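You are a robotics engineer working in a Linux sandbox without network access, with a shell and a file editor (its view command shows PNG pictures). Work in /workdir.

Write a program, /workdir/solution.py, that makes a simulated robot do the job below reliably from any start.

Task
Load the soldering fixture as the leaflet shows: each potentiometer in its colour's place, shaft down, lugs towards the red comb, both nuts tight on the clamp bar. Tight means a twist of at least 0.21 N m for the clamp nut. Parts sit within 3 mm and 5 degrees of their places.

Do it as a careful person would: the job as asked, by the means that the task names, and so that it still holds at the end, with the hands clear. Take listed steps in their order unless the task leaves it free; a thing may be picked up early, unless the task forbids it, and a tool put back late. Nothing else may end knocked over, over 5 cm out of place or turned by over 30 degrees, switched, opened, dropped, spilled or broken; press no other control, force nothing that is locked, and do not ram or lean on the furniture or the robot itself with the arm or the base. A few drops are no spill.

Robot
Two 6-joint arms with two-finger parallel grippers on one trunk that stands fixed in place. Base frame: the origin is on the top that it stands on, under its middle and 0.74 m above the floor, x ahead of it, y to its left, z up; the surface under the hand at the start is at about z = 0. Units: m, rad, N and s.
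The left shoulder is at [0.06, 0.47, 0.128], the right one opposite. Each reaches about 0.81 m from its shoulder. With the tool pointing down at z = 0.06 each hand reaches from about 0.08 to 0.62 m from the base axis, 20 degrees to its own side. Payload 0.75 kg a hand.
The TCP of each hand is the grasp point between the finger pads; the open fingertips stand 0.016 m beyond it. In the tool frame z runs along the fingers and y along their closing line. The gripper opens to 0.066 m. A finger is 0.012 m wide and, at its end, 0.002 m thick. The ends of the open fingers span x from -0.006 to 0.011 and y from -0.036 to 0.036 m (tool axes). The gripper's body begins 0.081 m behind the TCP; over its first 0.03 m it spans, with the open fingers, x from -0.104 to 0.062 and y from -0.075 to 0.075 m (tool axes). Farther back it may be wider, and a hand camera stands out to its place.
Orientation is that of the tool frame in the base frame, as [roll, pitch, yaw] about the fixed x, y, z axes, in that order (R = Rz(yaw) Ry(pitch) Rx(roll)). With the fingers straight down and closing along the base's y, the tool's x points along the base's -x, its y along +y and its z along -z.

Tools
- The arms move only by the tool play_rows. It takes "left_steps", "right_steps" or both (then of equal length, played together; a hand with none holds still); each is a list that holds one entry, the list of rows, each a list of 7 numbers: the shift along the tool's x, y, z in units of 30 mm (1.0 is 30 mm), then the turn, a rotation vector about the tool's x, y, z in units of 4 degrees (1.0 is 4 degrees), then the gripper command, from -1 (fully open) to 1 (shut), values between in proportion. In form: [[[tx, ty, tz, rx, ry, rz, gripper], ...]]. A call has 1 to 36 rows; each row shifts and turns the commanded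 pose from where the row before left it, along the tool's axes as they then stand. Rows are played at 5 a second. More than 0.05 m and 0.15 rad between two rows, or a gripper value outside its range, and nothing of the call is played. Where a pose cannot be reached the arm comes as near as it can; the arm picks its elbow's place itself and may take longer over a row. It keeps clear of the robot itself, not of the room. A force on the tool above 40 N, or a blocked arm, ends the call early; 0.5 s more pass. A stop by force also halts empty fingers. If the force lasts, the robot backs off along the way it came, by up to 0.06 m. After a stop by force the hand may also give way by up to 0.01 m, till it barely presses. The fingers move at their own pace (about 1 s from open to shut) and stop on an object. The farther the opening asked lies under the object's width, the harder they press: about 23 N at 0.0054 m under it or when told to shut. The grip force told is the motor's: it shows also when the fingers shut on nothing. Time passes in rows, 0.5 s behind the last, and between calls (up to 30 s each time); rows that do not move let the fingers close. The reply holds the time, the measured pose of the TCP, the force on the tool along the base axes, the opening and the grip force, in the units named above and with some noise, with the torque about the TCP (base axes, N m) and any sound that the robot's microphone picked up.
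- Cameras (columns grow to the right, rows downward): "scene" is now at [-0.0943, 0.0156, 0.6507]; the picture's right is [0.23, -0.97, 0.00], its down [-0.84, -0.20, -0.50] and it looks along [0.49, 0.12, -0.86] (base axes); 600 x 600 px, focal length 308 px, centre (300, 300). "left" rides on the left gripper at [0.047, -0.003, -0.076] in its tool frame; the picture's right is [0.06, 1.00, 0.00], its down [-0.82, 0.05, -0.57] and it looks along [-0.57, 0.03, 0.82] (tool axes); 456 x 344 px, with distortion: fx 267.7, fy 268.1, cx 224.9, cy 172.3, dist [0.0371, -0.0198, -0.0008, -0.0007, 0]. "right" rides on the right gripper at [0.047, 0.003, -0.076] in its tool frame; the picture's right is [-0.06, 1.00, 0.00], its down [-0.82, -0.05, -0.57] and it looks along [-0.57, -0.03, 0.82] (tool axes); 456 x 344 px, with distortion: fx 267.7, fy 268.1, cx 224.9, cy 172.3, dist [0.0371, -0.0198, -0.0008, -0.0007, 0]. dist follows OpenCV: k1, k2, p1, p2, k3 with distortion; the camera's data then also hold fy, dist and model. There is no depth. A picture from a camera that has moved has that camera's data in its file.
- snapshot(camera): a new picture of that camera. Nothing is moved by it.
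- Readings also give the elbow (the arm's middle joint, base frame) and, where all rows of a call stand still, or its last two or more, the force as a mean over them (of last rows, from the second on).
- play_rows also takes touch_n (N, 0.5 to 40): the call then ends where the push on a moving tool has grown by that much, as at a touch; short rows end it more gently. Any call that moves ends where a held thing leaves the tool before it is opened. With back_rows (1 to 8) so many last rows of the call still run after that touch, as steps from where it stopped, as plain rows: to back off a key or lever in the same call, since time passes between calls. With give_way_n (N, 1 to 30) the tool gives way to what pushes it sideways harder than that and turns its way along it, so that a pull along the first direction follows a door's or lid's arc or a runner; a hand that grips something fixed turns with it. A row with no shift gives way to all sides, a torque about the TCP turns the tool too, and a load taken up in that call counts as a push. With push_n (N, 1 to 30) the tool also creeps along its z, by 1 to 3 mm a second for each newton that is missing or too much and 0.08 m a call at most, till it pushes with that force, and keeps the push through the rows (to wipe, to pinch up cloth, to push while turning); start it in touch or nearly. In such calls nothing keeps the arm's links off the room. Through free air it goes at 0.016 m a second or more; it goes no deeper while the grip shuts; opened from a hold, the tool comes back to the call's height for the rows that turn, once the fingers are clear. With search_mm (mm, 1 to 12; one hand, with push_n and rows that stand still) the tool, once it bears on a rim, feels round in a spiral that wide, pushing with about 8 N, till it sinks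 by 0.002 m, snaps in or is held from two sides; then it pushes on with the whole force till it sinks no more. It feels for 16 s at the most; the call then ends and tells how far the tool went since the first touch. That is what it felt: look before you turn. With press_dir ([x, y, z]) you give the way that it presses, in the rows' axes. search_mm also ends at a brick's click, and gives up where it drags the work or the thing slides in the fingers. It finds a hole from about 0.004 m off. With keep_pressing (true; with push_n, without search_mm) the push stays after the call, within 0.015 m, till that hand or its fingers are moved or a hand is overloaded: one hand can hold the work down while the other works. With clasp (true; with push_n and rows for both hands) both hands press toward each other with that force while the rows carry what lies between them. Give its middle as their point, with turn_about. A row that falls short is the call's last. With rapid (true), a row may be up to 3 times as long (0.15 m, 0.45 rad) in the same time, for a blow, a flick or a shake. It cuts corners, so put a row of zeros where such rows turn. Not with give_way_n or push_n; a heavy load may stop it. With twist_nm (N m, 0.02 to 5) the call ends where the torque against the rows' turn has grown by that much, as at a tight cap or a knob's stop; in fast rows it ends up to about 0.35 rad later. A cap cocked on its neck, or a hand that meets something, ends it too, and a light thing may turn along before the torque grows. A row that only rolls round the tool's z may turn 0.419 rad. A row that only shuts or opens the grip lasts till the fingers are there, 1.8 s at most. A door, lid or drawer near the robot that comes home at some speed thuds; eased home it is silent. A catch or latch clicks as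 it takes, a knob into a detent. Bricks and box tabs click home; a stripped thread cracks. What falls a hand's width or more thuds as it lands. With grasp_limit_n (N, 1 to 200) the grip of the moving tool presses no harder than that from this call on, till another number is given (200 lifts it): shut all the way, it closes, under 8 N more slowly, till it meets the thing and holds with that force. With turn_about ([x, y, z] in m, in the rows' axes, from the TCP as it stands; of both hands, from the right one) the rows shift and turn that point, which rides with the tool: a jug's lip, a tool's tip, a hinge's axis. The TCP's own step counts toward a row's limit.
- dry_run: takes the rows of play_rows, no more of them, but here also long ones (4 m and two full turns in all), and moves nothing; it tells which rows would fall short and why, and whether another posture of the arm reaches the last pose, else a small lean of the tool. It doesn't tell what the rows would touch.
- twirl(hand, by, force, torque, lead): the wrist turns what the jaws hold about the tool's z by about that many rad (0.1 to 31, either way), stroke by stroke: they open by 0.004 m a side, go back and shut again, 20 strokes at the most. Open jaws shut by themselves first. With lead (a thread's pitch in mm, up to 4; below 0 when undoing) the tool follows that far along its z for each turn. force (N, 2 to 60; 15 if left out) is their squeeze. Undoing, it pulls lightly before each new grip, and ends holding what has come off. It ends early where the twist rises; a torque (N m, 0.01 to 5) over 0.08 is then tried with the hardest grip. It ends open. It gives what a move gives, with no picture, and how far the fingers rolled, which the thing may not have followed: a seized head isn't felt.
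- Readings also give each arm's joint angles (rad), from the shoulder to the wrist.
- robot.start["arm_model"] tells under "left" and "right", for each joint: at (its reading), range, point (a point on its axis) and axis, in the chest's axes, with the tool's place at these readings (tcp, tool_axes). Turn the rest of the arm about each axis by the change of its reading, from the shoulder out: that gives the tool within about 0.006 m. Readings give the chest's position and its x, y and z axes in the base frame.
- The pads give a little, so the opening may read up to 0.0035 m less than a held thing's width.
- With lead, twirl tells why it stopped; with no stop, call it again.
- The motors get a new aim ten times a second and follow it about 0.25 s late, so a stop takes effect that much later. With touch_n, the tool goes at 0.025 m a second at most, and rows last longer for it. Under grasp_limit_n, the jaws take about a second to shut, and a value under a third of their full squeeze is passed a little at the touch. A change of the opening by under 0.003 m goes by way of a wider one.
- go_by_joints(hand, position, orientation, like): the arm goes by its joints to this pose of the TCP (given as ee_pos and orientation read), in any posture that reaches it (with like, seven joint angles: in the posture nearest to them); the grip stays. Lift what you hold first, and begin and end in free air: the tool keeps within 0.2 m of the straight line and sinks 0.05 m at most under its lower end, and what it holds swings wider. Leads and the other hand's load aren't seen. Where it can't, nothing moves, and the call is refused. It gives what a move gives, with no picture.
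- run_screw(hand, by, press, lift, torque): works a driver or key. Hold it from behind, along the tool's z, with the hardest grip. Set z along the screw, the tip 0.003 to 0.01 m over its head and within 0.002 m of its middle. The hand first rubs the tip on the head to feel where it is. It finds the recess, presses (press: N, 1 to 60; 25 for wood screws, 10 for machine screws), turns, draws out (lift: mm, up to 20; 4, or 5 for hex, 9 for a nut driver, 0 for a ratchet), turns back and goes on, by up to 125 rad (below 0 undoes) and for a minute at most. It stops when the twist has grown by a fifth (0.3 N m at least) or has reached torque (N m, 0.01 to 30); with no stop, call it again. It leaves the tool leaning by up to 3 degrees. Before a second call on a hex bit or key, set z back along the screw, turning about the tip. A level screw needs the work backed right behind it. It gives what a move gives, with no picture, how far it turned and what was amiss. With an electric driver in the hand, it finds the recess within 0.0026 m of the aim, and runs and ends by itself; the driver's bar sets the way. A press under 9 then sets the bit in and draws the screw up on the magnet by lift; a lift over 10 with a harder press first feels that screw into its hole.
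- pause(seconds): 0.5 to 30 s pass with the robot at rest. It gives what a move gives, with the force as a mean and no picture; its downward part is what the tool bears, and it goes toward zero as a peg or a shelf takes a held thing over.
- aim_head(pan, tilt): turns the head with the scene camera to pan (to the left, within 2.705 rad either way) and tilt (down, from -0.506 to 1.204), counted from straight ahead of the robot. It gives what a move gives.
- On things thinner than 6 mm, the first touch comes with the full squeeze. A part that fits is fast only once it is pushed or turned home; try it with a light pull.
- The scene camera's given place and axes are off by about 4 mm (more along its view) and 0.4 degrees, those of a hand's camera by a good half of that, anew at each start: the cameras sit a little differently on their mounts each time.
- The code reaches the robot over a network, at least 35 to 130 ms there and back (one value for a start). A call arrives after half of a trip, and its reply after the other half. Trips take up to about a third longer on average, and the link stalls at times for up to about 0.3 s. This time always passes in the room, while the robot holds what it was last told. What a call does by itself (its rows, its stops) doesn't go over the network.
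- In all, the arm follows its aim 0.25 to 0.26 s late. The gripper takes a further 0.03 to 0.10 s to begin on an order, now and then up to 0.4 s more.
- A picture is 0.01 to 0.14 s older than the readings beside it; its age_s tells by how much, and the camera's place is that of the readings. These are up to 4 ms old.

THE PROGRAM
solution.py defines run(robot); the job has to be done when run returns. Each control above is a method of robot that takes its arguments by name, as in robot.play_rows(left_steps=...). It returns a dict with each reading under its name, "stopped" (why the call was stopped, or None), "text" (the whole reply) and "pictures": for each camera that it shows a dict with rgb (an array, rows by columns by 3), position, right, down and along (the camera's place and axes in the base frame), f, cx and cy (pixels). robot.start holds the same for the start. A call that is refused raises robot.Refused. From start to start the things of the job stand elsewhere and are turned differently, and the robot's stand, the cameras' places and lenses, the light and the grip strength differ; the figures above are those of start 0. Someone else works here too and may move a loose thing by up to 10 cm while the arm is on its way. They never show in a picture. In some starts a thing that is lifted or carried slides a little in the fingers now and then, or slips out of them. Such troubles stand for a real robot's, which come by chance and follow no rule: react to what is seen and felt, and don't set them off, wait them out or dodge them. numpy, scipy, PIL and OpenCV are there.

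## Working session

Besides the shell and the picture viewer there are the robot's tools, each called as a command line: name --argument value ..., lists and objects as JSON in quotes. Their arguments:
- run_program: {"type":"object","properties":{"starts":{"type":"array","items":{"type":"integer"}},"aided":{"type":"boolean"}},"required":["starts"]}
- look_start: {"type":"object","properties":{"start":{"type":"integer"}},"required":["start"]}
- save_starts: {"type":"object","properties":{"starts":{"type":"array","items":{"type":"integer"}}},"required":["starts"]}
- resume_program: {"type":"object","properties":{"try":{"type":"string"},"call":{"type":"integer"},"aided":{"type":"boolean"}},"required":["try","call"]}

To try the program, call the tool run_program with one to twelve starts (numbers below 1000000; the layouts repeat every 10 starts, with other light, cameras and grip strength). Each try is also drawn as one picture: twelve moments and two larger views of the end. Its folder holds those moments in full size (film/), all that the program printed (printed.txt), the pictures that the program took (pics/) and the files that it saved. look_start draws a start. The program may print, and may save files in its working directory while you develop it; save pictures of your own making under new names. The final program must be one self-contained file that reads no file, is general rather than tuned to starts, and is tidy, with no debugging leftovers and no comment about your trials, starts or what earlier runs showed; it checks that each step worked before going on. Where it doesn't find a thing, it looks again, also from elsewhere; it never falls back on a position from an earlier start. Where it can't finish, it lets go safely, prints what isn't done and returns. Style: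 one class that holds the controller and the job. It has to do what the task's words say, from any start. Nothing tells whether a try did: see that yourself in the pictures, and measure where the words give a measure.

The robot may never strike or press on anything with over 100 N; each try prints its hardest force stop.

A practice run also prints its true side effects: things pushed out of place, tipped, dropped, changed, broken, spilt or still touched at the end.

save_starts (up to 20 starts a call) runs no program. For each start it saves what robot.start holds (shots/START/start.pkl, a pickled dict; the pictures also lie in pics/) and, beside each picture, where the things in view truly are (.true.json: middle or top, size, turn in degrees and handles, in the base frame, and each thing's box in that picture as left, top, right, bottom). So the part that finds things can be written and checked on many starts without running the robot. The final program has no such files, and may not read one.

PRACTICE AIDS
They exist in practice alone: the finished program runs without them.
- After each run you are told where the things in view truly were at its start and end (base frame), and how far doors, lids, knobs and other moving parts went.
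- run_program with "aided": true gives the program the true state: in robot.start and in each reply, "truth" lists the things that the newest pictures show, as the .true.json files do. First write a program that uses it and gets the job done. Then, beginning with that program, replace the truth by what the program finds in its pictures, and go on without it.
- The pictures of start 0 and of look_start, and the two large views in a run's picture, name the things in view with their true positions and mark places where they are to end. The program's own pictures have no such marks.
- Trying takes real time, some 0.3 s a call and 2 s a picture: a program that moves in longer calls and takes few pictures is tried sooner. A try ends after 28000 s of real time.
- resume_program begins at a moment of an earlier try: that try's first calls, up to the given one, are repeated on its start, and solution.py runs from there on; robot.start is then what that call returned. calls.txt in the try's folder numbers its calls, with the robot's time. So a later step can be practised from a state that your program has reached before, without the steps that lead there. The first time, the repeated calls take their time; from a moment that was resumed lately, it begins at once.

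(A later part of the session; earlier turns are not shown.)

```bash
cd /workdir; ls runs | tail -5; for d in $(ls -d runs/* | tail -4); do cat $d/printed.txt; done
```

```text
013_start0
014_start0
015_start0
016_start0
017_start0
[346 0s] plan nut 9 372.28 122.34 -0.00 0.01 0.04 -0.03 left grasp -0.00 0.00 21.00 46.59 173.87 -0.00 seat 1.0
[346 0s]   route right 0.018 2 [ 330. -420.  280.] [ 0.19 -0.25  1.67 -0.01  1.72  0.15] 0.0
[347 567s]   glide r 12  dq [ 10.31  16.44 -10.57  -1.92  -2.93  13.44] miss mm [ 4.14  3.35 -1.48] F [0.3, -0.3, -2.3]
[347 567s]   route left 0.018 3 [372.29 122.34  49.  ] [-0.83  0.52  1.43  0.03  1.24 -0.31] 0.5
[348 573s]   glide l 23  dq [ 4.27 -5.27  0.05  3.24 -0.29  5.08] miss mm [2.23 1.5  2.52] F [0.7, -1.0, 1.6]
[349 573s]   fit 97 ['left'] {'plate': 1.0, 'nut 9': 0.71} dl 0.09 -0.27 -0.54 -0.00 0.01 -0.02
[350 574s]   glide l 1  dq [ 0.44 -2.54  1.74  1.94 -1.36 -2.47] miss mm [0.37 0.44 0.73] F [0.3, -0.2, 1.9]
[351 576s]   glide l 4  dq [ 0.48  4.69  2.31 -1.53 -8.45  2.64] miss mm [ 0.26 -0.33 -2.87] F [1.0, -1.1, 1.2]
[352 576s]   glide l 1  dq [-0.7   4.47  0.78  0.29 -0.68  1.8 ] miss mm [-0.62  0.24 -2.35] F [-1.5, 1.7, -1.2]
[353 578s]   glide l 1  dq [ 0.45  0.34  4.51 -2.12 -1.62  3.37] miss mm [-0.94  0.75 -1.37] F [-2.3, 2.6, -0.3]
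[354 578s]   glide l 1  dq [-0.28  0.41 -1.   -0.73  0.61  2.27] miss mm [-0.08 -0.3   0.07] F [-2.6, 3.2, 0.5]
[354 578s]  settled -0.16 -0.32 -0.03 -0.13 0.67 0.13
[355 579s]   grip left 0 0.0284 23.3
[356 581s]   glide l 5  dq [ 0.16 -2.07 -1.7   1.23  7.14 -1.24] miss mm [-0.29  0.75  1.49] F [-0.2, -0.1, -2.8]
[356 581s]   route left 0.018 3 [293.92 270.79 104.29] [-0.69 -0.04  2.05  0.03  1.18 -0.17] 0.3
[357 584s]   glide l 10  dq [ -6.42   0.41   1.19   3.06  -1.54 -11.24] miss mm [-1.01 -1.11 -0.46] F [3.1, -2.9, -0.4]
[358 584s]   fit 98 ['left'] {'plate': 0.15, 'rack': 1.0, 'nest': 0.77, 'comb': 0.68, 'clamp': 0.52, 'nut 9': 0.55} dl 0.26 -0.59 -0.33 0.01 0.20 -0.00 | in hand 0.84 -0.32 0.44 0.14 0.03 -0.14
[358 584s]   fit 99 ['left'] {'nut 9': 0.55} dl 0.00 -0.00 -0.00 -0.00 -0.00 0.00 | in hand 0.70 -0.59 -0.39 -2.16 -3.90 -0.16
[359 586s]   glide l 5  dq [-3.06 -0.26 -0.1  -4.06 -2.16 -2.49] miss mm [-0.71 -1.65  0.08] F [-2.7, 1.7, -0.5]
[360 586s]   fit 100 ['left'] {'plate': 0.36, 'rack': 1.0, 'nest': 0.82, 'comb': 0.94, 'nut 9': 0.6} dl -0.11 0.19 0.27 -0.07 0.02 0.06 | in hand -0.15 0.18 0.19 0.15 -0.14 -0.33
[360 586s]   fit 101 ['left'] {'nut 9': 0.49} dl 0.00 0.00 0.00 0.00 0.00 0.00 | in hand 0.00 0.00 0.00 0.00 0.00 0.00
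Traceback (most recent call last):
  File "solution.py", line 1601, in run
    try: experiment(L)
         ~~~~~~~~~~^^^
  File "solution.py", line 1615, in experiment
    L.check_load(name,cams)
    ~~~~~~~~~~~~^^^^^^^^^^^
  File "solution.py", line 1402, in check_load
    raise RuntimeError(f"the {thing.kind} part has shifted in the fingers")
RuntimeError: the nut part has shifted in the fingers

[346 0s] plan nut 9 372.28 122.34 -0.00 0.01 0.04 -0.03 left grasp -0.00 0.00 21.00 46.59 173.87 -0.00 seat 0.8
[346 0s]   route right 0.018 2 [ 330. -420.  280.] [ 0.19 -0.25  1.67 -0.01  1.72  0.15] 0.0
[347 566s]   glide r 12  dq [ 15.3   16.99 -11.71  -4.79  -1.8   20.22] miss mm [ 4.01  4.19 -1.29] F [-0.3, -0.4, -2.1]
[347 566s]   route left 0.018 3 [372.29 122.34  49.  ] [-0.83  0.52  1.43  0.03  1.24 -0.31] 0.4
[348 573s]   glide l 23  dq [ 3.76 -3.16 -2.81  2.78  0.98  4.95] miss mm [2.31 0.94 2.3 ] F [0.5, -0.9, 1.3]
[349 573s]   fit 97 ['left'] {'plate': 1.0, 'nut 9': 0.87} dl 0.08 -0.32 0.17 0.01 0.04 0.03
[350 574s]   glide l 1  dq [ 0.86 -0.65  0.25  1.07  0.15  0.22] miss mm [0.4  0.46 0.24] F [0.9, -0.8, 1.1]
[351 575s]   glide l 4  dq [ 0.65  6.92 -7.63 -1.21  0.41 -2.36] miss mm [ 1.24 -1.17 -1.25] F [0.0, 0.3, 0.4]
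[352 576s]   glide l 1  dq [-0.41 -0.22  8.83 -4.91 -4.6   6.35] miss mm [-2.14  0.7  -2.27] F [0.8, -0.5, 0.1]
[353 577s]   glide l 1  dq [ 0.53  0.9   4.72 -0.24  3.82 -5.11] miss mm [-1.5   1.9  -1.69] F [-3.0, 4.2, -0.4]
[354 578s]   glide l 1  dq [-0.41  1.01  5.49  2.67 -4.83 -3.05] miss mm [-0.44  0.89 -1.97] F [-1.4, 1.4, 0.7]
[355 579s]   glide l 1  dq [-0.17 -0.39  5.93  0.05 -4.62  4.75] miss mm [-0.73  0.67 -1.41] F [-2.5, 1.9, -0.4]
[355 579s]  settled 0.90 0.21 1.45 -0.15 0.64 0.28
[356 580s]   grip left 0 0.0271 22.9
[357 582s]   glide l 5  dq [-0.05 -2.52 -5.24 -1.78  1.77  0.59] miss mm [ 0.74 -1.31  2.67] F [0.1, 0.0, -2.6]
[357 582s]   route left 0.018 3 [292.49 271.63 101.33] [-0.69 -0.04  2.06  0.03  1.17 -0.17] 0.3
[358 585s]   glide l 10  dq [ -1.74  -7.52   8.72   0.18 -10.53  -0.73] miss mm [-0.77 -0.06  0.03] F [2.5, -2.7, -0.4]
[359 585s]   fit 98 ['left'] {'plate': 0.05, 'rack': 1.0, 'nest': 0.78, 'comb': 0.69, 'clamp': 0.7, 'nut 9': 0.96} dl 0.14 -0.46 0.01 0.03 0.18 -0.10 | in hand 2.21 -0.98 -0.43 -0.20 -0.30 0.23
[360 587s]   glide l 4  dq [-0.49 -4.67  1.58  1.43 -2.41 -5.29] miss mm [0.15 0.01 1.06] F [0.7, -1.4, 1.6]
[361 587s]   fit 99 ['left'] {'plate': 0.11, 'rack': 0.98, 'nest': 0.79, 'comb': 0.63, 'clamp': 0.56, 'nut 9': 0.91} dl -0.03 0.09 0.15 -0.03 0.07 0.02 | in hand 0.06 -0.03 -0.09 -0.06 -0.03 0.18
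[361 587s] CHECKPOINT above 361
[362 588s]   glide l 1  dq [-0.57  1.46 -3.79 -1.73  5.68 -1.02] miss mm [-0.24 -0.44  0.56] F [-2.3, 1.9, 0.0]
[363 588s]   fit 100 ['left'] {'plate': 0.17, 'rack': 1.0, 'nest': 0.73, 'comb': 0.54, 'clamp': 0.48, 'nut 9': 0.96} dl 0.13 -0.05 0.05 -0.01 0.03 -0.01 | in hand -0.02 0.02 0.01 0.01 0.09 0.19
[364 589s]   glide l 1  dq [-1.94  0.08 -0.9  -2.32  1.56 -3.36] miss mm [-0.66 -0.8   0.22] F [-3.1, 1.9, -1.3]
[365 590s]   glide l 1  dq [-2.97 -0.03 -0.4  -0.45 -0.38 -5.82] miss mm [-0.48 -0.93  0.11] F [-2.9, 1.8, -0.7]
[366 591s]   glide l 1  dq [ 1.21 -0.06 -0.82 -0.7  -0.62  3.16] miss mm [ 0.48 -0.05  0.23] F [-1.0, 0.9, 0.5]
[367 592s]   glide l 1  dq [ 0.14  2.47 -1.73 -2.64  1.57 -0.31] miss mm [-0.13 -0.45 -0.32] F [-3.8, 1.3, -0.7]
[367 592s]  settled -0.14 -0.47 0.09 0.24 1.10 0.13
[368 593s]   glide l 5 touch dq [ 1.2  -6.21 -4.44 -0.59  7.26 -2.5 ] miss mm [ 0.44 -0.    3.14] F [-2.2, 2.8, 16.6]
[368 593s]  touched nut 9 0.50 -0.04 3.15 -0.14 -0.13 0.23 z 65.8 push 16.6
TRY 0 0 0 from -0.13 -0.47 2.59 0.24 1.10 0.13 to 0.48 -0.04 -1.85 -0.14 -0.13 0.23 [-2.2, 2.8, 16.6] [0.11, 0.12, 0.02]
[369 593s]   fit 101 ['left'] {'plate': 0.34, 'rack': 0.99, 'nest': 0.88, 'comb': 0.76, 'clamp': 0.3, 'nut 9': 0.97} dl 0.06 0.01 -0.03 -0.04 0.02 0.02 | in hand -0.53 0.26 -0.01 0.05 0.41 0.29
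[370 593s] CHECKPOINT down 370
[371 595s]   glide l 5 touch dq [-0.9   1.44  2.37  0.87  0.85  0.2 ] miss mm [-0.85  0.53 -1.09] F [-0.2, 0.3, -3.2]
[371 595s]  touched nut 9 -0.92 0.60 -1.09 0.20 0.18 -0.09 z 76.5 push -3.2
[372 596s]   glide l 1  dq [ 0.18 -0.86  1.92 -1.95 -0.1   3.1 ] miss mm [-0.65  0.15 -0.24] F [0.4, -0.9, 1.1]
[373 596s]   fit 102 ['left'] {'plate': 0.25, 'rack': 1.0, 'nest': 0.74, 'comb': 0.58, 'clamp': 0.44, 'nut 9': 0.97} dl -0.07 0.06 0.18 -0.02 0.02 0.01 | in hand -0.15 0.04 0.24 -0.12 -0.02 0.26
[374 598s]   glide l 1  dq [ 0.09  1.85  0.65 -0.64 -5.34  0.36] miss mm [ 0.55 -0.56 -0.77] F [0.5, -0.3, 0.8]
[375 599s]   glide l 1  dq [ -0.1   -0.08   8.31  -2.47 -12.3    3.16] miss mm [-0.58 -0.14 -2.19] F [3.7, -4.0, -0.7]
[376 600s]   glide l 1  dq [-2.02  0.64  1.82  2.78  5.67 -7.56] miss mm [-1.47  1.   -0.68] F [1.8, -1.1, -1.2]
[377 600s]   glide l 1  dq [-0.14  1.08 -0.46 -0.18 -1.19  2.75] miss mm [ 0.23 -0.28 -0.22] F [1.0, -0.3, -1.8]
[377 600s]  settled 0.16 -0.34 -0.46 -0.58 -0.41 0.55
[378 602s]   glide l 5 touch dq [  3.08 -12.88  -3.58   2.82   4.38   4.76] miss mm [1.61 0.59 5.02] F [-0.9, 3.4, 14.3]
[378 602s]  touched nut 9 1.85 0.48 5.04 -0.32 -0.63 -0.17 z 67.7 push 14.3
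TRY 0 1.2 0 from 0.17 0.87 2.04 -0.58 -0.41 0.55 to 1.83 1.67 0.04 -0.32 -0.63 -0.17 [-0.9, 3.4, 14.3] [0.05, 0.12, -0.03]
[379 602s]   fit 103 ['left'] {'plate': 0.38, 'rack': 1.0, 'nest': 0.67, 'comb': 0.72, 'clamp': 0.75, 'nut 9': 0.95} dl 0.07 -0.20 0.03 0.03 0.04 -0.04 | in hand 0.36 -0.29 0.08 -0.27 -0.38 0.12
[380 602s] CHECKPOINT down 380
[381 605s]   glide l 5 touch dq [ 0.02 -3.94  1.28 -2.54 -0.36  3.31] miss mm [-0.47 -0.2   0.9 ] F [0.2, -0.6, -2.1]
[381 605s]  touched nut 9 -0.45 -0.28 0.91 -0.21 -0.05 -0.12 z 78.5 push -2.1
[382 606s]   glide l 4  dq [ 0.78 -1.84 -3.02 -2.21  1.69  3.49] miss mm [ 0.48 -0.58  1.39] F [0.7, -1.8, 1.4]
[383 606s]   fit 104 ['left'] {'plate': 0.27, 'rack': 1.0, 'nest': 0.75, 'comb': 0.64, 'clamp': 0.48, 'nut 9': 0.97} dl -0.08 0.04 0.05 0.01 0.01 -0.02 | in hand -0.71 0.39 -0.22 0.32 0.56 0.08
[384 607s]   glide l 1  dq [ 2.   -1.66  0.84  0.92  3.87  3.25] miss mm [-0.27  1.25  0.31] F [1.1, 0.0, 1.1]
[385 608s]   glide l 1  dq [ 1.58  0.14  0.86 -0.04  1.71  0.67] miss mm [-0.18  0.79 -0.27] F [-0.4, 0.8, 1.0]
[386 609s]   glide l 1  dq [ 0.61  1.13  0.17  0.94 -1.27 -1.26] miss mm [ 0.35  0.18 -0.4 ] F [0.0, 0.4, 1.7]
[386 609s]  settled 0.35 0.20 -0.70 -0.16 0.02 0.08
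[387 610s]   glide l 5 touch dq [-3.51 -7.84 -7.06  3.59  1.7  -5.  ] miss mm [ 1.56 -1.92  4.37] F [-1.2, 2.3, 16.6]
[387 610s]  touched nut 9 1.82 -2.03 4.39 -0.34 -0.70 -0.01 z 67.0 push 16.6
TRY 0 -1.2 0 from 0.36 -1.00 1.80 -0.16 0.02 0.08 to 1.80 -3.24 -0.61 -0.34 -0.70 -0.01 [-1.2, 2.3, 16.6] [0.1, 0.11, -0.01]
[388 610s]   fit 105 ['left'] {'plate': 0.15, 'rack': 1.0, 'nest': 0.78, 'comb': 0.82, 'clamp': 0.7, 'nut 9': 0.91} dl 0.01 -0.03 -0.20 0.05 0.01 -0.04 | in hand -0.18 0.08 0.11 0.45 0.78 0.05
[389 610s] CHECKPOINT down 389
[390 613s]   glide l 5 touch dq [-2.53  2.52 -0.2  -0.05 -5.41 -1.77] miss mm [ 0.32 -1.31 -0.73] F [0.0, -0.1, -2.7]
[390 613s]  touched nut 9 0.36 -1.36 -0.72 -0.12 -0.13 -0.05 z 76.8 push -2.7
[391 614s]   glide l 1  dq [ 2.33  0.03 -2.59 -2.63 -3.23  5.66] miss mm [ 1.34 -0.74  0.69] F [0.1, -0.8, 1.6]
[392 614s]   fit 106 ['left'] {'plate': 0.26, 'rack': 1.0, 'nest': 0.79, 'comb': 0.7, 'clamp': 0.53, 'nut 9': 0.98} dl -0.00 -0.09 -0.18 0.02 0.01 0.05 | in hand -0.16 0.10 0.19 0.25 0.32 0.07
[393 615s]   glide l 1  dq [ -2.75   3.07   2.33   4.76  -4.96 -13.84] miss mm [ 0.05 -0.09 -1.58] F [-0.4, 1.1, 0.5]
[393 615s]  settled 0.07 0.01 -1.19 0.48 0.47 0.69
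[394 617s]   glide l 5 touch dq [-0.36 -6.52 -7.22 -1.75 16.54 -3.19] miss mm [-0.67  0.03  3.93] F [-4.0, 4.7, 18.3]
[394 617s]  touched nut 9 -0.71 0.05 3.93 0.03 0.18 0.22 z 66.5 push 18.3
TRY 1.2 0 0 from 1.28 0.01 1.31 0.48 0.47 0.69 to 0.47 0.05 -1.07 0.03 0.18 0.22 [-4.0, 4.7, 18.3] [0.13, 0.2, 0.04]
[395 617s]   fit 107 ['left'] {'plate': 0.35, 'rack': 1.0, 'nest': 0.67, 'comb': 0.6, 'clamp': 0.3, 'nut 9': 0.98} dl 0.14 -0.05 0.20 0.01 0.02 -0.01 | in hand -0.40 0.23 -0.16 -0.04 -0.01 0.01
[396 617s] CHECKPOINT down 396
[397 619s]   glide l 5 touch dq [-0.98  0.89 -3.09  1.53  5.54  5.48] miss mm [-0.1   0.04  0.55] F [-0.2, 0.5, -3.7]
[397 619s]  touched nut 9 -0.14 0.10 0.54 0.19 0.10 -0.41 z 78.1 push -3.7
[398 621s]   glide l 4  dq [-1.26  1.12 -6.79  1.21  8.28 -0.66] miss mm [ 0.35 -0.51  1.45] F [-0.5, 0.1, 1.9]
[399 621s]   fit 108 ['left'] {'plate': 0.31, 'rack': 1.0, 'nest': 0.73, 'comb': 0.67, 'clamp': 0.4, 'nut 9': 0.97} dl -0.12 0.20 0.13 -0.02 -0.01 0.02 | in hand -0.01 -0.01 0.03 -0.08 -0.10 0.01
[400 622s]   glide l 1  dq [ 0.7   0.31 -0.01  0.96 -1.3  -4.66] miss mm [ 0.44  0.14 -0.09] F [0.9, -0.9, 1.7]
[401 623s]   glide l 1  dq [-0.63 -1.17  4.06 -1.14 -4.43  5.38] miss mm [-0.6  -0.03 -0.71] F [0.6, -1.4, 1.2]
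[402 624s]   glide l 1  dq [ 2.47 -1.    2.74 -1.83 -1.15  6.9 ] miss mm [-0.23  0.78 -0.42] F [2.5, -1.4, -1.1]
[403 625s]   glide l 1  dq [ 0.31  0.05 -0.21 -3.05  2.84  0.02] miss mm [-0.66 -0.02  0.03] F [2.0, -1.3, -2.1]
[403 625s]  settled -0.74 0.00 -0.41 -0.68 0.08 -0.55
[404 627s]   glide l 5 touch dq [  2.04 -12.44   1.2    3.62  -0.24   7.43] miss mm [0.93 0.88 3.63] F [-2.4, 3.5, 13.9]
[404 627s]  touched nut 9 1.16 0.78 3.64 -0.27 -0.63 -0.41 z 66.2 push 13.9
TRY -1.2 0 0 from -1.93 0.00 2.09 -0.68 0.08 -0.55 to -0.06 0.77 -1.36 -0.27 -0.63 -0.41 [-2.4, 3.5, 13.9] [0.09, 0.16, 0.03]
[405 627s]   fit 109 ['left'] {'plate': 0.35, 'rack': 1.0, 'nest': 0.52, 'comb': 0.51, 'clamp': 0.38, 'nut 9': 0.99} dl 0.34 -0.35 0.09 0.02 0.02 0.00 | in hand 0.28 -0.14 0.01 0.23 0.41 0.04
[406 627s] CHECKPOINT down 406
[407 629s]   glide l 5 touch dq [-5.32  2.32  3.68  0.75 -3.53  1.32] miss mm [-1.43 -0.83 -1.72] F [-0.3, -0.1, -3.1]
[407 629s]  touched nut 9 -1.47 -0.80 -1.72 0.12 0.09 -0.40 z 75.8 push -3.1
[408 630s]   glide l 1  dq [ -3.54  -1.54   5.75   1.48 -10.19  -7.2 ] miss mm [-0.43 -0.79 -1.02] F [-0.6, -0.6, 1.1]
[409 630s]   fit 110 ['left'] {'plate': 0.19, 'rack': 1.0, 'nest': 0.71, 'comb': 0.52, 'clamp': 0.36, 'nut 9': 0.93} dl -0.05 -0.03 -0.16 0.03 0.01 -0.03 | in hand 0.07 -0.04 -0.14 0.06 0.11 0.05
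[410 631s]   glide l 1  dq [-3.09 -0.73  0.04  0.32 -0.64 -2.11] miss mm [-0.47 -0.82  0.23] F [-1.0, -0.6, 1.5]
[411 632s]   glide l 1  dq [-1.64 -0.01  0.31  0.47 -3.63 -1.19] miss mm [ 0.2  -0.74 -0.06] F [-0.5, -0.9, 2.2]
[412 633s]   glide l 1  dq [1.47 3.41 0.88 0.26 0.13 3.1 ] miss mm [-0.03  0.69 -1.32] F [-0.1, -0.5, -0.3]
[413 634s]   glide l 1  dq [6.63 6.39 0.22 0.52 5.14 4.98] miss mm [ 0.33  2.57 -2.11] F [1.6, -1.9, -1.0]
[413 634s]  settled 0.00 2.85 -1.85 0.10 0.16 -0.08
[414 636s]   glide l 5 touch dq [  7.22 -14.12  -1.8    1.29   5.09   7.12] miss mm [1.72 1.86 4.96] F [-3.2, 3.3, 16.6]
[414 636s]  touched nut 9 1.93 1.75 4.98 -0.32 -0.53 -0.02 z 67.5 push 16.6
TRY 2.5 0 0 from 2.51 2.85 0.65 0.10 0.16 -0.08 to 4.41 1.75 -0.02 -0.32 -0.53 -0.02 [-3.2, 3.3, 16.6] [0.1, 0.2, 0.0]
[415 636s]   fit 111 ['left'] {'plate': 0.27, 'rack': 1.0, 'nest': 0.75, 'comb': 0.91, 'clamp': 0.76, 'nut 9': 0.92} dl -0.22 0.05 0.08 0.01 0.04 -0.04 | in hand -0.09 0.03 0.03 0.01 0.20 0.04
[416 636s] CHECKPOINT down 416
[417 638s]   glide l 5 touch dq [ 6.14  1.44 -0.27  1.93  0.24  5.91] miss mm [ 1.43  1.78 -0.38] F [-0.1, 0.1, -2.2]
[417 638s]  touched nut 9 1.43 1.83 -0.39 0.14 -0.00 -0.04 z 77.2 push -2.2
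[418 640s]   glide l 4  dq [ 0.25 -0.7  -3.25  2.05  2.8  -0.54] miss mm [ 0.71 -0.02  1.1 ] F [-0.8, -0.8, 1.2]
[419 640s]   fit 112 ['left'] {'plate': 0.07, 'rack': 1.0, 'nest': 0.77, 'comb': 0.5, 'clamp': 0.73, 'nut 9': 0.99} dl 0.12 0.04 -0.15 -0.03 0.06 0.02 | in hand 0.02 -0.01 0.04 -0.05 0.02 -0.01
[420 641s]   glide l 1  dq [-1.55 -5.28  5.81 -3.15 -4.8   2.46] miss mm [-1.3  -0.29  0.12] F [0.3, -0.1, 0.6]
[421 642s]   glide l 1  dq [ 0.51  4.77 -0.53  0.07  3.36  2.81] miss mm [-0.4   0.57 -1.38] F [0.1, 0.5, 1.2]
[422 643s]   glide l 1  dq [ 1.58 -1.14  1.   10.32 -3.96 -3.12] miss mm [1.84 1.44 0.15] F [3.1, -1.6, -0.3]
[423 644s]   glide l 1  dq [-0.9  -0.13  1.76  6.39 -0.15  0.63] miss mm [ 0.1   0.99 -0.41] F [2.8, -1.4, -0.4]
[423 644s]  settled 0.16 1.08 -0.65 0.27 -0.03 -0.39
[424 646s]   glide l 5 touch dq [ 0.69 -9.43 -2.45 -0.19  7.62  3.55] miss mm [-0.09  0.33  3.6 ] F [-2.6, 2.7, 17.6]
[424 646s]  touched nut 9 -0.01 0.28 3.60 -0.15 -0.19 -0.15 z 66.1 push 17.6
TRY 0 0 0 from 0.17 1.08 1.85 0.27 -0.03 -0.39 to -0.03 0.27 -1.40 -0.15 -0.19 -0.15 [-2.6, 2.7, 17.6] [0.16, 0.14, 0.02]
< truncated lines 150-171 >
..., 'clamp': 0.69, 'nut 9': 0.95} dl 0.28 -0.39 -0.33 -0.01 0.17 -0.01 | in hand 0.37 -0.15 -0.28 -0.17 -0.14 -0.26
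[360 587s]   glide l 4  dq [ 0.47 -1.33 -2.45 -1.79  2.7  -4.6 ] miss mm [ 0.15 -0.34  1.08] F [0.5, 0.3, 1.1]
[361 587s]   fit 99 ['left'] {'plate': 0.2, 'rack': 1.0, 'nest': 0.74, 'comb': 0.77, 'clamp': 0.47, 'nut 9': 0.91} dl -0.10 0.10 0.27 0.00 0.05 0.02 | in hand 0.02 -0.01 -0.01 0.04 -0.04 -0.24
[362 588s]   glide l 1  dq [-0.15 -2.46 -0.24  0.53 -2.55 -0.2 ] miss mm [ 0.56 -0.39  0.84] F [-0.2, 1.1, 1.1]
[363 589s]   glide l 1  dq [ 0.04  2.94  2.99 -0.94 -2.5  -1.56] miss mm [-0.58  0.27 -1.73] F [1.1, -0.5, 1.7]
[364 590s]   glide l 1  dq [-0.57 -0.75  1.01 -0.05 -3.02 -0.4 ] miss mm [ 0.11 -0.33 -0.04] F [2.3, -2.1, -0.7]
[365 591s]   glide l 1  dq [-1.21 -0.87 -0.74  2.42 -0.28 -1.5 ] miss mm [ 0.29 -0.18  0.47] F [1.7, -2.0, -0.5]
[365 591s]  settled 0.36 -0.17 0.26 0.03 -0.06 -0.02
[366 593s]   glide l 5 touch dq [ 1.   -7.24 -8.05  0.76 11.87  0.04] miss mm [ 0.8  -0.06  4.45] F [-2.9, 3.0, 19.4]
[366 593s]  touched nut 9 0.88 -0.09 4.45 -0.09 -0.18 0.04 z 68.1 push 19.4
TRY from 0.37 -0.17 2.76 0.03 -0.06 -0.02 to 0.86 -0.10 0.45 -0.09 -0.18 0.04 [-2.9, 3.0, 19.4] [0.12, 0.2, 0.02]
[367 594s]   glide l 4 touch dq [-2.62  2.27  2.67  0.39 -1.1  -1.17] miss mm [-1.05 -0.14 -1.44] F [0.8, -0.1, -2.0]
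[367 594s]  touched nut 9 -1.11 -0.08 -1.44 0.15 0.16 -0.09 z 76.2 push -2.0
[368 595s]   glide l 1  dq [-1.87 -3.17 -0.67 -2.35  2.17  3.06] miss mm [-0.72 -0.73  1.19] F [-0.1, -0.4, 1.1]
[369 595s]   fit 100 ['left'] {'plate': 0.12, 'rack': 1.0, 'nest': 0.81, 'comb': 0.77, 'nut 9': 0.94} dl 0.23 -0.20 0.10 0.00 0.08 -0.01 | in hand -1.24 0.66 -1.24 -0.00 0.21 0.12
[370 596s]   glide l 1  dq [-0.88 -0.36  0.7  -0.44  2.25  1.97] miss mm [-0.75  0.14 -0.06] F [0.7, -0.9, 0.4]
[371 598s]   glide l 1  dq [ 1.24  1.21  3.2   0.19 -8.56 -1.76] miss mm [ 0.73 -0.03 -1.25] F [0.1, -0.6, 1.6]
[372 599s]   glide l 1  dq [-0.54  2.32  3.93  2.55 -6.45 -1.45] miss mm [ 0.09  0.3  -1.79] F [5.6, -4.7, -1.5]
[373 600s]   glide l 1  dq [ 0.11  2.07  0.89  1.21 -0.72 -1.34] miss mm [-0.02  0.34 -0.9 ] F [5.7, -3.6, -2.2]
[373 600s]  settled 0.05 0.32 -1.60 -0.56 -0.24 -0.04
[374 601s]   glide l 4 touch dq [-2.94 -9.76 -0.24  6.78  4.2  -5.69] miss mm [-0.12  0.43  3.2 ] F [-2.7, 5.1, 10.1]
[374 601s]  touched nut 9 0.07 0.45 3.19 0.06 -0.48 -0.02 z 66.8 push 10.1
TRY from 0.06 0.33 0.90 -0.56 -0.24 -0.04 to 0.06 0.45 -0.81 0.06 -0.48 -0.02 [-2.7, 5.1, 10.1] [-0.06, 0.18, -0.04]
[374 601s] CHECKPOINT down 374
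   !! twirl ['t: 663.6', 'fingers rolled: 18.5', 'strokes: 7']
TWIRL t: 663.6
left_ee_pos: [0.3005, 0.2787, 0.0824]
left_orientation: [-3.077, 0.035, -0.138]
left_wrist_force: [0.9, -1.2, -0.2]
left_mean force: [0.75, -0.35, 0.6]
left_wrist_torque: [0.05, 0.02, -0.03]
left_opening: 0.0422
left_grip_force: 0.1
left_joint angles: [0.696, -0.005, 0.0, 2.087, -0.04, 1.122, -2.567]
left_elbow: [0.104, 0.4329, 0.4278]
right_ee_pos: [0.3379, -0.4163, 0.2869]
right_orientation: [-3.133, 0.028, -3.112]
right_wrist_force: [0.2, -0.1, -0.7]
right_mean force: [0.28, -0.05, -0.08]
right_wrist_torque: [0.03, -0.04, -0.02]
right_opening: 0.0657
right_grip_force: 0.1
right_joint angles: [0.199, -0.253, 0.0, 1.644, -0.012, 1.724, 0.168]
right_elbow: [0.0428, -0.4729, 0.4329]
chest position: [-0.0, -0.0, 0.1278]
chest axes: [[1.0, 0.0, 0.0], [0.0, 1.0, 0.0], [0.0, 0.0, 1.0]]
head pan, tilt: [0.234, 1.044]
fingers rolled: 18.5
strokes: 7 {'stopped': None, 't': 663.6, 'left_ee_pos': [0.3005, 0.2787, 0.0824], 'left_orientation': [-3.077, 0.035, -0.138], 'left_wrist_force': [0.9, -1.2, -0.2], 'left_mean force': [0.75, -0.35, 0.6], 'left_wrist_torque': [0.05, 0.02, -0.03], 'left_opening': 0.0422, 'left_grip_force': 0.1, 'left_joint angles': [0.696, -0.005, 0.0, 2.087, -0.04, 1.122, -2.567], 'left_elbow': [0.104, 0.4329, 0.4278], 'right_ee_pos': [0.3379, -0.4163, 0.2869], 'right_orientation': [-3.133, 0.028, -3.112], 'right_wrist_force': [0.2, -0.1, -0.7], 'right_mean force': [0.28, -0.05, -0.08], 'right_wrist_torque': [0.03, -0.04, -0.02], 'right_opening': 0.0657, 'right_grip_force': 0.1, 'right_joint angles': [0.199, -0.253, 0.0, 1.644, -0.012, 1.724, 0.168], 'right_elbow': [0.0428, -0.4729, 0.4329], 'chest position': [-0.0, -0.0, 0.1278], 'chest axes': [[1.0, 0.0, 0.0], [0.0, 1.0, 0.0], [0.0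, 0.0, 1.0]], 'head pan, tilt': [0.234, 1.044], 'fingers rolled': 18.5, 'strokes': 7}
 tool vs seat -0.54 1.07 22.34 -178.69 11.06 1.17 q [-0.7  -0.01  2.09  0.04  1.12  2.57]
   !! twirl ['t: 725.4', 'fingers rolled: 15.708', 'strokes: 6']
TWIRL t: 725.4
left_ee_pos: [0.3024, 0.2787, 0.0798]
left_orientation: [-3.079, 0.028, -0.103]
left_wrist_force: [-0.3, 0.1, 0.9]
left_mean force: [-0.49, -0.24, 0.51]
left_wrist_torque: [0.1, 0.07, 0.02]
left_opening: 0.0422
left_grip_force: 0.2
left_joint angles: [0.693, 0.0, 0.0, 2.091, -0.042, 1.108, -2.532]
left_elbow: [0.106, 0.432, 0.4281]
right_ee_pos: [0.3377, -0.4163, 0.2873]
right_orientation: [-3.135, 0.028, -3.112]
right_wrist_force: [0.7, -0.2, 0.6]
right_mean force: [-0.02, 0.0, 0.2]
right_wrist_torque: [0.02, -0.03, -0.01]
right_opening: 0.0657
right_grip_force: 0.0
right_joint angles: [0.199, -0.253, 0.0, 1.644, -0.012, 1.724, 0.168]
right_elbow: [0.0428, -0.4729, 0.4329]
chest position: [-0.0, -0.0, 0.1278]
chest axes: [[1.0, 0.0, 0.0], [0.0, 1.0, 0.0], [0.0, 0.0, 1.0]]
head pan, tilt: [0.234, 1.044]
fingers rolled: 15.708
strokes: 6 {'stopped': None, 't': 725.4, 'left_ee_pos': [0.3024, 0.2787, 0.0798], 'left_orientation': [-3.079, 0.028, -0.103], 'left_wrist_force': [-0.3, 0.1, 0.9], 'left_mean force': [-0.49, -0.24, 0.51], 'left_wrist_torque': [0.1, 0.07, 0.02], 'left_opening': 0.0422, 'left_grip_force': 0.2, 'left_joint angles': [0.693, 0.0, 0.0, 2.091, -0.042, 1.108, -2.532], 'left_elbow': [0.106, 0.432, 0.4281], 'right_ee_pos': [0.3377, -0.4163, 0.2873], 'right_orientation': [-3.135, 0.028, -3.112], 'right_wrist_force': [0.7, -0.2, 0.6], 'right_mean force': [-0.02, 0.0, 0.2], 'right_wrist_torque': [0.02, -0.03, -0.01], 'right_opening': 0.0657, 'right_grip_force': 0.0, 'right_joint angles': [0.199, -0.253, 0.0, 1.644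, -0.012, 1.724, 0.168], 'right_elbow': [0.0428, -0.4729, 0.4329], 'chest position': [-0.0, -0.0, 0.1278], 'chest axes': [[1.0, 0.0, 0.0], [0.0, 1.0, 0.0], [0.0, 0.0, 1.0]], 'head pan, tilt': [0.234, 1.044], 'fingers rolled': 15.708, 'strokes': 6}
 tool vs seat 0.96 0.78 19.76 -178.95 7.86 1.06 q [-0.69 -0.    2.09  0.04  1.11  2.53]
   !! twirl ['t: 794.9', 'fingers rolled: 12.741', 'strokes: 5']
TWIRL t: 794.9
left_ee_pos: [0.303, 0.2798, 0.0808]
left_orientation: [-3.086, 0.035, -0.3]
left_wrist_force: [1.1, 0.4, 1.1]
left_mean force: [1.94, -1.19, 0.2]
left_wrist_torque: [0.04, 0.08, 0.03]
left_opening: 0.066
left_grip_force: 0.1
left_joint angles: [0.689, -0.003, 0.0, 2.091, -0.044, 1.108, -2.735]
left_elbow: [0.1048, 0.4329, 0.428]
right_ee_pos: [0.3376, -0.4163, 0.2874]
right_orientation: [-3.135, 0.03, -3.112]
right_wrist_force: [0.2, -0.4, -0.4]
right_mean force: [0.16, 0.21, 0.02]
right_wrist_torque: [-0.01, 0.01, -0.01]
right_opening: 0.0657
right_grip_force: 0.0
right_joint angles: [0.199, -0.253, 0.0, 1.644, -0.012, 1.724, 0.168]
right_elbow: [0.043, -0.474, 0.433]
chest position: [-0.0, -0.0, 0.1278]
chest axes: [[1.0, 0.0, 0.0], [0.0, 1.0, 0.0], [0.0, 0.0, 1.0]]
head pan, tilt: [0.234, 1.044]
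fingers rolled: 12.741
strokes: 5 {'stopped': None, 't': 794.9, 'left_ee_pos': [0.303, 0.2798, 0.0808], 'left_orientation': [-3.086, 0.035, -0.3], 'left_wrist_force': [1.1, 0.4, 1.1], 'left_mean force': [1.94, -1.19, 0.2], 'left_wrist_torque': [0.04, 0.08, 0.03], 'left_opening': 0.066, 'left_grip_force': 0.1, 'left_joint angles': [0.689, -0.003, 0.0, 2.091, -0.044, 1.108, -2.735], 'left_elbow': [0.1048, 0.4329, 0.428], 'right_ee_pos': [0.3376, -0.4163, 0.2874], 'right_orientation': [-3.135, 0.03, -3.112], 'right_wrist_force': [0.2, -0.4, -0.4], 'right_mean force': [0.16, 0.21, 0.02], 'right_wrist_torque': [-0.01, 0.01, -0.01], 'right_opening': 0.0657, 'right_grip_force': 0.0, 'right_joint angles': [0.199, -0.253, 0.0, 1.644, -0.012, 1.724, 0.168], 'right_elbow': [0.043, -0.474, 0.433], 'chest position': [-0.0, -0.0, 0.1278], 'chest axes': [[1.0, 0.0, 0.0], [0.0, 1.0, 0.0], [0.0, 0.0, 1.0]], 'head pan, tilt': [0.234, 1.044], 'fingers rolled': 12.741, 'strokes': 5}
 tool vs seat 1.65 1.90 20.79 -177.41 25.58 0.91 q [-0.69 -0.    2.09  0.04  1.11  2.73]
   !! twirl ['t: 818.9', 'fingers rolled: 0.681', 'strokes: 2', 'stopped: the twist at the wrist rose to the torque asked for']
TWIRL t: 818.9
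left_ee_pos: [0.3007, 0.2792, 0.0823]
left_orientation: [-3.135, -0.084, 1.855]
left_wrist_force: [0.9, -0.9, -0.2]
left_mean force: [-0.08, 0.12, 0.06]
left_wrist_torque: [0.07, 0.02, -0.03]
left_opening: 0.0422
left_grip_force: 0.1
left_joint angles: [0.696, 0.003, 0.0, 2.079, -0.045, 1.136, -0.569]
left_elbow: [0.106, 0.4309, 0.4279]
right_ee_pos: [0.3376, -0.4163, 0.2874]
right_orientation: [-3.135, 0.03, -3.112]
right_wrist_force: [-1.0, -0.2, -0.4]
right_mean force: [-0.17, 0.02, -0.18]
right_wrist_torque: [0.0, -0.03, 0.01]
right_opening: 0.0657
right_grip_force: 0.2
right_joint angles: [0.199, -0.253, 0.0, 1.644, -0.012, 1.724, 0.168]
right_elbow: [0.043, -0.474, 0.433]
chest position: [-0.0, -0.0, 0.1278]
chest axes: [[1.0, 0.0, 0.0], [0.0, 1.0, 0.0], [0.0, 0.0, 1.0]]
head pan, tilt: [0.234, 1.044]
fingers rolled: 0.681
strokes: 2
stopped: the twist at the wrist rose to the torque asked for {'stopped': 'the twist at the wrist rose to the torque asked for', 't': 818.9, 'left_ee_pos': [0.3007, 0.2792, 0.0823], 'left_orientation': [-3.135, -0.084, 1.855], 'left_wrist_force': [0.9, -0.9, -0.2], 'left_mean force': [-0.08, 0.12, 0.06], 'left_wrist_torque': [0.07, 0.02, -0.03], 'left_opening': 0.0422, 'left_grip_force': 0.1, 'left_joint angles': [0.696, 0.003, 0.0, 2.079, -0.045, 1.136, -0.569], 'left_elbow': [0.106, 0.4309, 0.4279], 'right_ee_pos': [0.3376, -0.4163, 0.2874], 'right_orientation': [-3.135, 0.03, -3.112], 'right_wrist_force': [-1.0, -0.2, -0.4], 'right_mean force': [-0.17, 0.02, -0.18], 'right_wrist_torque': [0.0, -0.03, 0.01], 'right_opening': 0.0657, 'right_grip_force': 0.2, 'right_joint angles': [0.199, -0.253, 0.0, 1.644, -0.012, 1.724, 0.168], 'right_elbow': [0.043, -0.474, 0.433], 'chest position': [-0.0, -0.0, 0.1278], 'chest axes': [[1.0, 0.0, 0.0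], [0.0, 1.0, 0.0], [0.0, 0.0, 1.0]], 'head pan, tilt': [0.234, 1.044], 'fingers rolled': 0.681, 'strokes': 2}
 tool vs seat -0.85 1.18 22.13 -105.63 -143.16 -0.87 q [-0.7   0.    2.08  0.04  1.14  0.57]
[387 819s]   fit 101 ['left'] {'plate': 0.73, 'nest': 0.8, 'comb': 0.86, 'clamp': 0.4, 'green 1': 0.0, 'green 4': 0.05, 'blue 5': 0.2, 'blue 7': 0.17, 'blue 8': 0.09, 'nut 9': 0.77} dl 0.35 -0.16 -0.28 -0.07 0.05 -0.16
NUT -0.47 1.04 -0.62 -0.34 -0.41 0.00
[387 819s] CHECKPOINT twirled 387
[390 821s]   fit 102 ['left'] {'plate': 0.75, 'nest': 0.83, 'comb': 0.91, 'clamp': 0.38, 'green 1': 0.0, 'green 2': 0.0, 'green 3': 0.07, 'green 4': 0.0, 'blue 5': 0.06, 'blue 6': 0.17, 'blue 7': 0.0, 'blue 8': 0.0, 'nut 9': 0.6} dl 0.11 -0.22 0.12 -0.03 -0.05 0.00
NUT -0.52 1.05 -0.59 -0.46 -0.43 0.00
[390 821s] plan nut 10 132.11 82.10 -0.03 -0.01 -0.01 0.00 left grasp -0.00 0.00 21.00 90.00 155.88 -0.00 seat 0.7
[390 821s]   route left 0.018 3 [132.11  82.1   48.97] [-1.36  0.27  1.83  0.03  1.08 -0.31] 0.4
[391 826s]   glide l 14  dq [ 4.72 -4.29 -1.07 -5.02  8.48  5.63] miss mm [0.77 1.19 2.  ] F [0.4, -0.9, 0.8]
[392 826s]   fit 103 ['left'] {'plate': 0.99, 'comb': 0.7, 'nut 10': 0.85} dl -0.34 0.26 0.44 -0.00 -0.15 0.06
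[393 828s]   glide l 5  dq [ 3.54 -1.06 -6.16 -3.03  9.09  4.97] miss mm [ 1.01 -0.35  1.95] F [0.2, 0.0, 2.3]
[394 829s]   glide l 1  dq [-1.95  0.53 -4.06  8.82  6.33 -0.73] miss mm [ 0.69 -0.03  0.79] F [0.1, -0.6, 1.0]
[395 830s]   glide l 1  dq [ 0.04 -1.33  4.62  4.68 -2.7   3.63] miss mm [ 0.54  1.18 -0.61] F [0.9, -1.5, 1.4]
[396 831s]   glide l 1  dq [-0.27  1.36  1.47 -0.68  2.32  0.41] miss mm [-0.47  1.08 -0.9 ] F [0.3, -0.1, 1.4]
[397 832s]   glide l 1  dq [ 0.38  2.07 -0.83 -1.57  4.35  1.79] miss mm [-0.28  0.74 -0.62] F [-1.4, 3.3, -0.6]
[397 832s]  settled 0.96 -0.06 0.61 -0.05 0.30 0.05
[398 833s]   grip left 0 0.0281 23.0
[399 835s]   glide l 5  dq [ 2.6   2.82 -2.79  0.49  3.4   4.07] miss mm [ 1.11  0.17 -0.4 ] F [-0.6, 0.0, -2.9]
[399 835s]   route left 0.018 3 [292.49 -12.06 101.71] [-1.11  0.73  0.88  0.04  1.58 -0.07] 0.3
[400 838s]   glide l 12  dq [  3.82 -10.68  25.17   2.05 -15.67   6.44] miss mm [ 1.34  2.82 -1.74] F [-3.7, 6.5, -0.5]
[401 838s]   fit 104 ['left'] {'plate': 0.92, 'nest': 0.65, 'clamp': 0.01, 'nut 10': 0.96} dl -0.31 0.69 -0.12 0.34 0.05 -0.04 | in hand 1.05 -1.23 -0.02 -0.24 -0.27 -0.30
[402 840s]   glide l 4  dq [ 6.66 -7.48 -7.78 -1.87  8.05  0.52] miss mm [3.01 1.21 6.39] F [-1.4, 3.1, 8.3]
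[403 840s]   fit 105 ['left'] {'plate': 0.91, 'nest': 0.73, 'clamp': 0.0, 'nut 10': 0.92} dl -0.21 0.30 0.02 0.12 0.03 0.05 | in hand 0.06 -0.08 -0.08 -0.18 -0.10 -0.23
[404 841s]   glide l 1  dq [  4.2  -15.47   3.69   5.76  -5.42  -4.52] miss mm [3.4  0.87 7.3 ] F [1.2, 2.1, 17.5]
[405 842s]   glide l 1  dq [  5.85 -10.39  -4.83   1.4    1.82  -2.64] miss mm [3.53 0.67 7.09] F [-1.4, 7.9, 14.8]
[406 843s]   glide l 1  dq [  4.43 -10.44  -3.92   4.45   0.31   1.92] miss mm [3.44 0.49 6.85] F [-0.8, 8.3, 16.3]
[407 844s]   glide l 1  dq [ 0.32 -9.44 -5.1  15.71  0.14  1.72] miss mm [3.57 0.26 6.69] F [3.0, 7.8, 19.1]
[407 844s]  settled 4.02 0.19 6.80 -0.33 -0.70 0.01
[408 846s]   glide l 7 touch dq [ 0.81 27.44 -3.54  8.78 -9.86  5.38] miss mm [  2.6   -0.27 -13.85] F [7.4, -3.4, 5.4]
[408 846s]  touched nut 10 2.55 0.04 -13.88 0.94 -0.08 -0.32 z 49.3 push 5.4
TRY from 4.03 0.20 9.30 -0.33 -0.70 0.01 to 2.54 0.04 -17.88 0.94 -0.08 -0.32 [7.4, -3.4, 5.4] [0.2, -0.08, -0.18]
[409 849s]   glide l 8 touch dq [ -2.82  39.6  -19.98  -1.76  18.13  22.44] miss mm [ -2.    -0.19 -15.48] F [0.7, 2.4, -4.2]
[409 849s]  touched nut 10 -2.50 0.43 -15.54 1.87 1.10 -1.44 z 61.6 push -4.2
[410 851s]   glide l 5  dq [-3.22 23.26 -3.17 -2.42  4.3  24.24] miss mm [ -2.47  -0.06 -11.65] F [2.7, -5.1, 1.5]
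[411 851s]   fit 106 ['left'] {'plate': 1.0, 'nest': 0.72, 'comb': 0.95, 'clamp': 0.0, 'blue 6': 0.36, 'nut 10': 0.04} dl -0.26 -0.16 -0.53 0.05 0.13 -0.01 | in hand -0.00 -0.00 0.00 0.00 0.00 0.00
[411 851s]   fit 107 ['left'] {'nut 10': 0.23} dl 0.00 0.00 0.00 0.00 0.00 0.00 | in hand 0.00 0.00 0.00 0.00 0.00 0.00
Traceback (most recent call last):
  File "solution.py", line 1602, in run
    try: experiment(L)
         ~~~~~~~~~~^^^
  File "solution.py", line 1619, in experiment
    L.check_load(name,cams)
    ~~~~~~~~~~~~^^^^^^^^^^^
  File "solution.py", line 1403, in check_load
    raise RuntimeError(f"the {thing.kind} part has shifted in the fingers")
RuntimeError: the nut part has shifted in the fingers

begin 19:05:05
end 19:05:17 12.528366804122925
```

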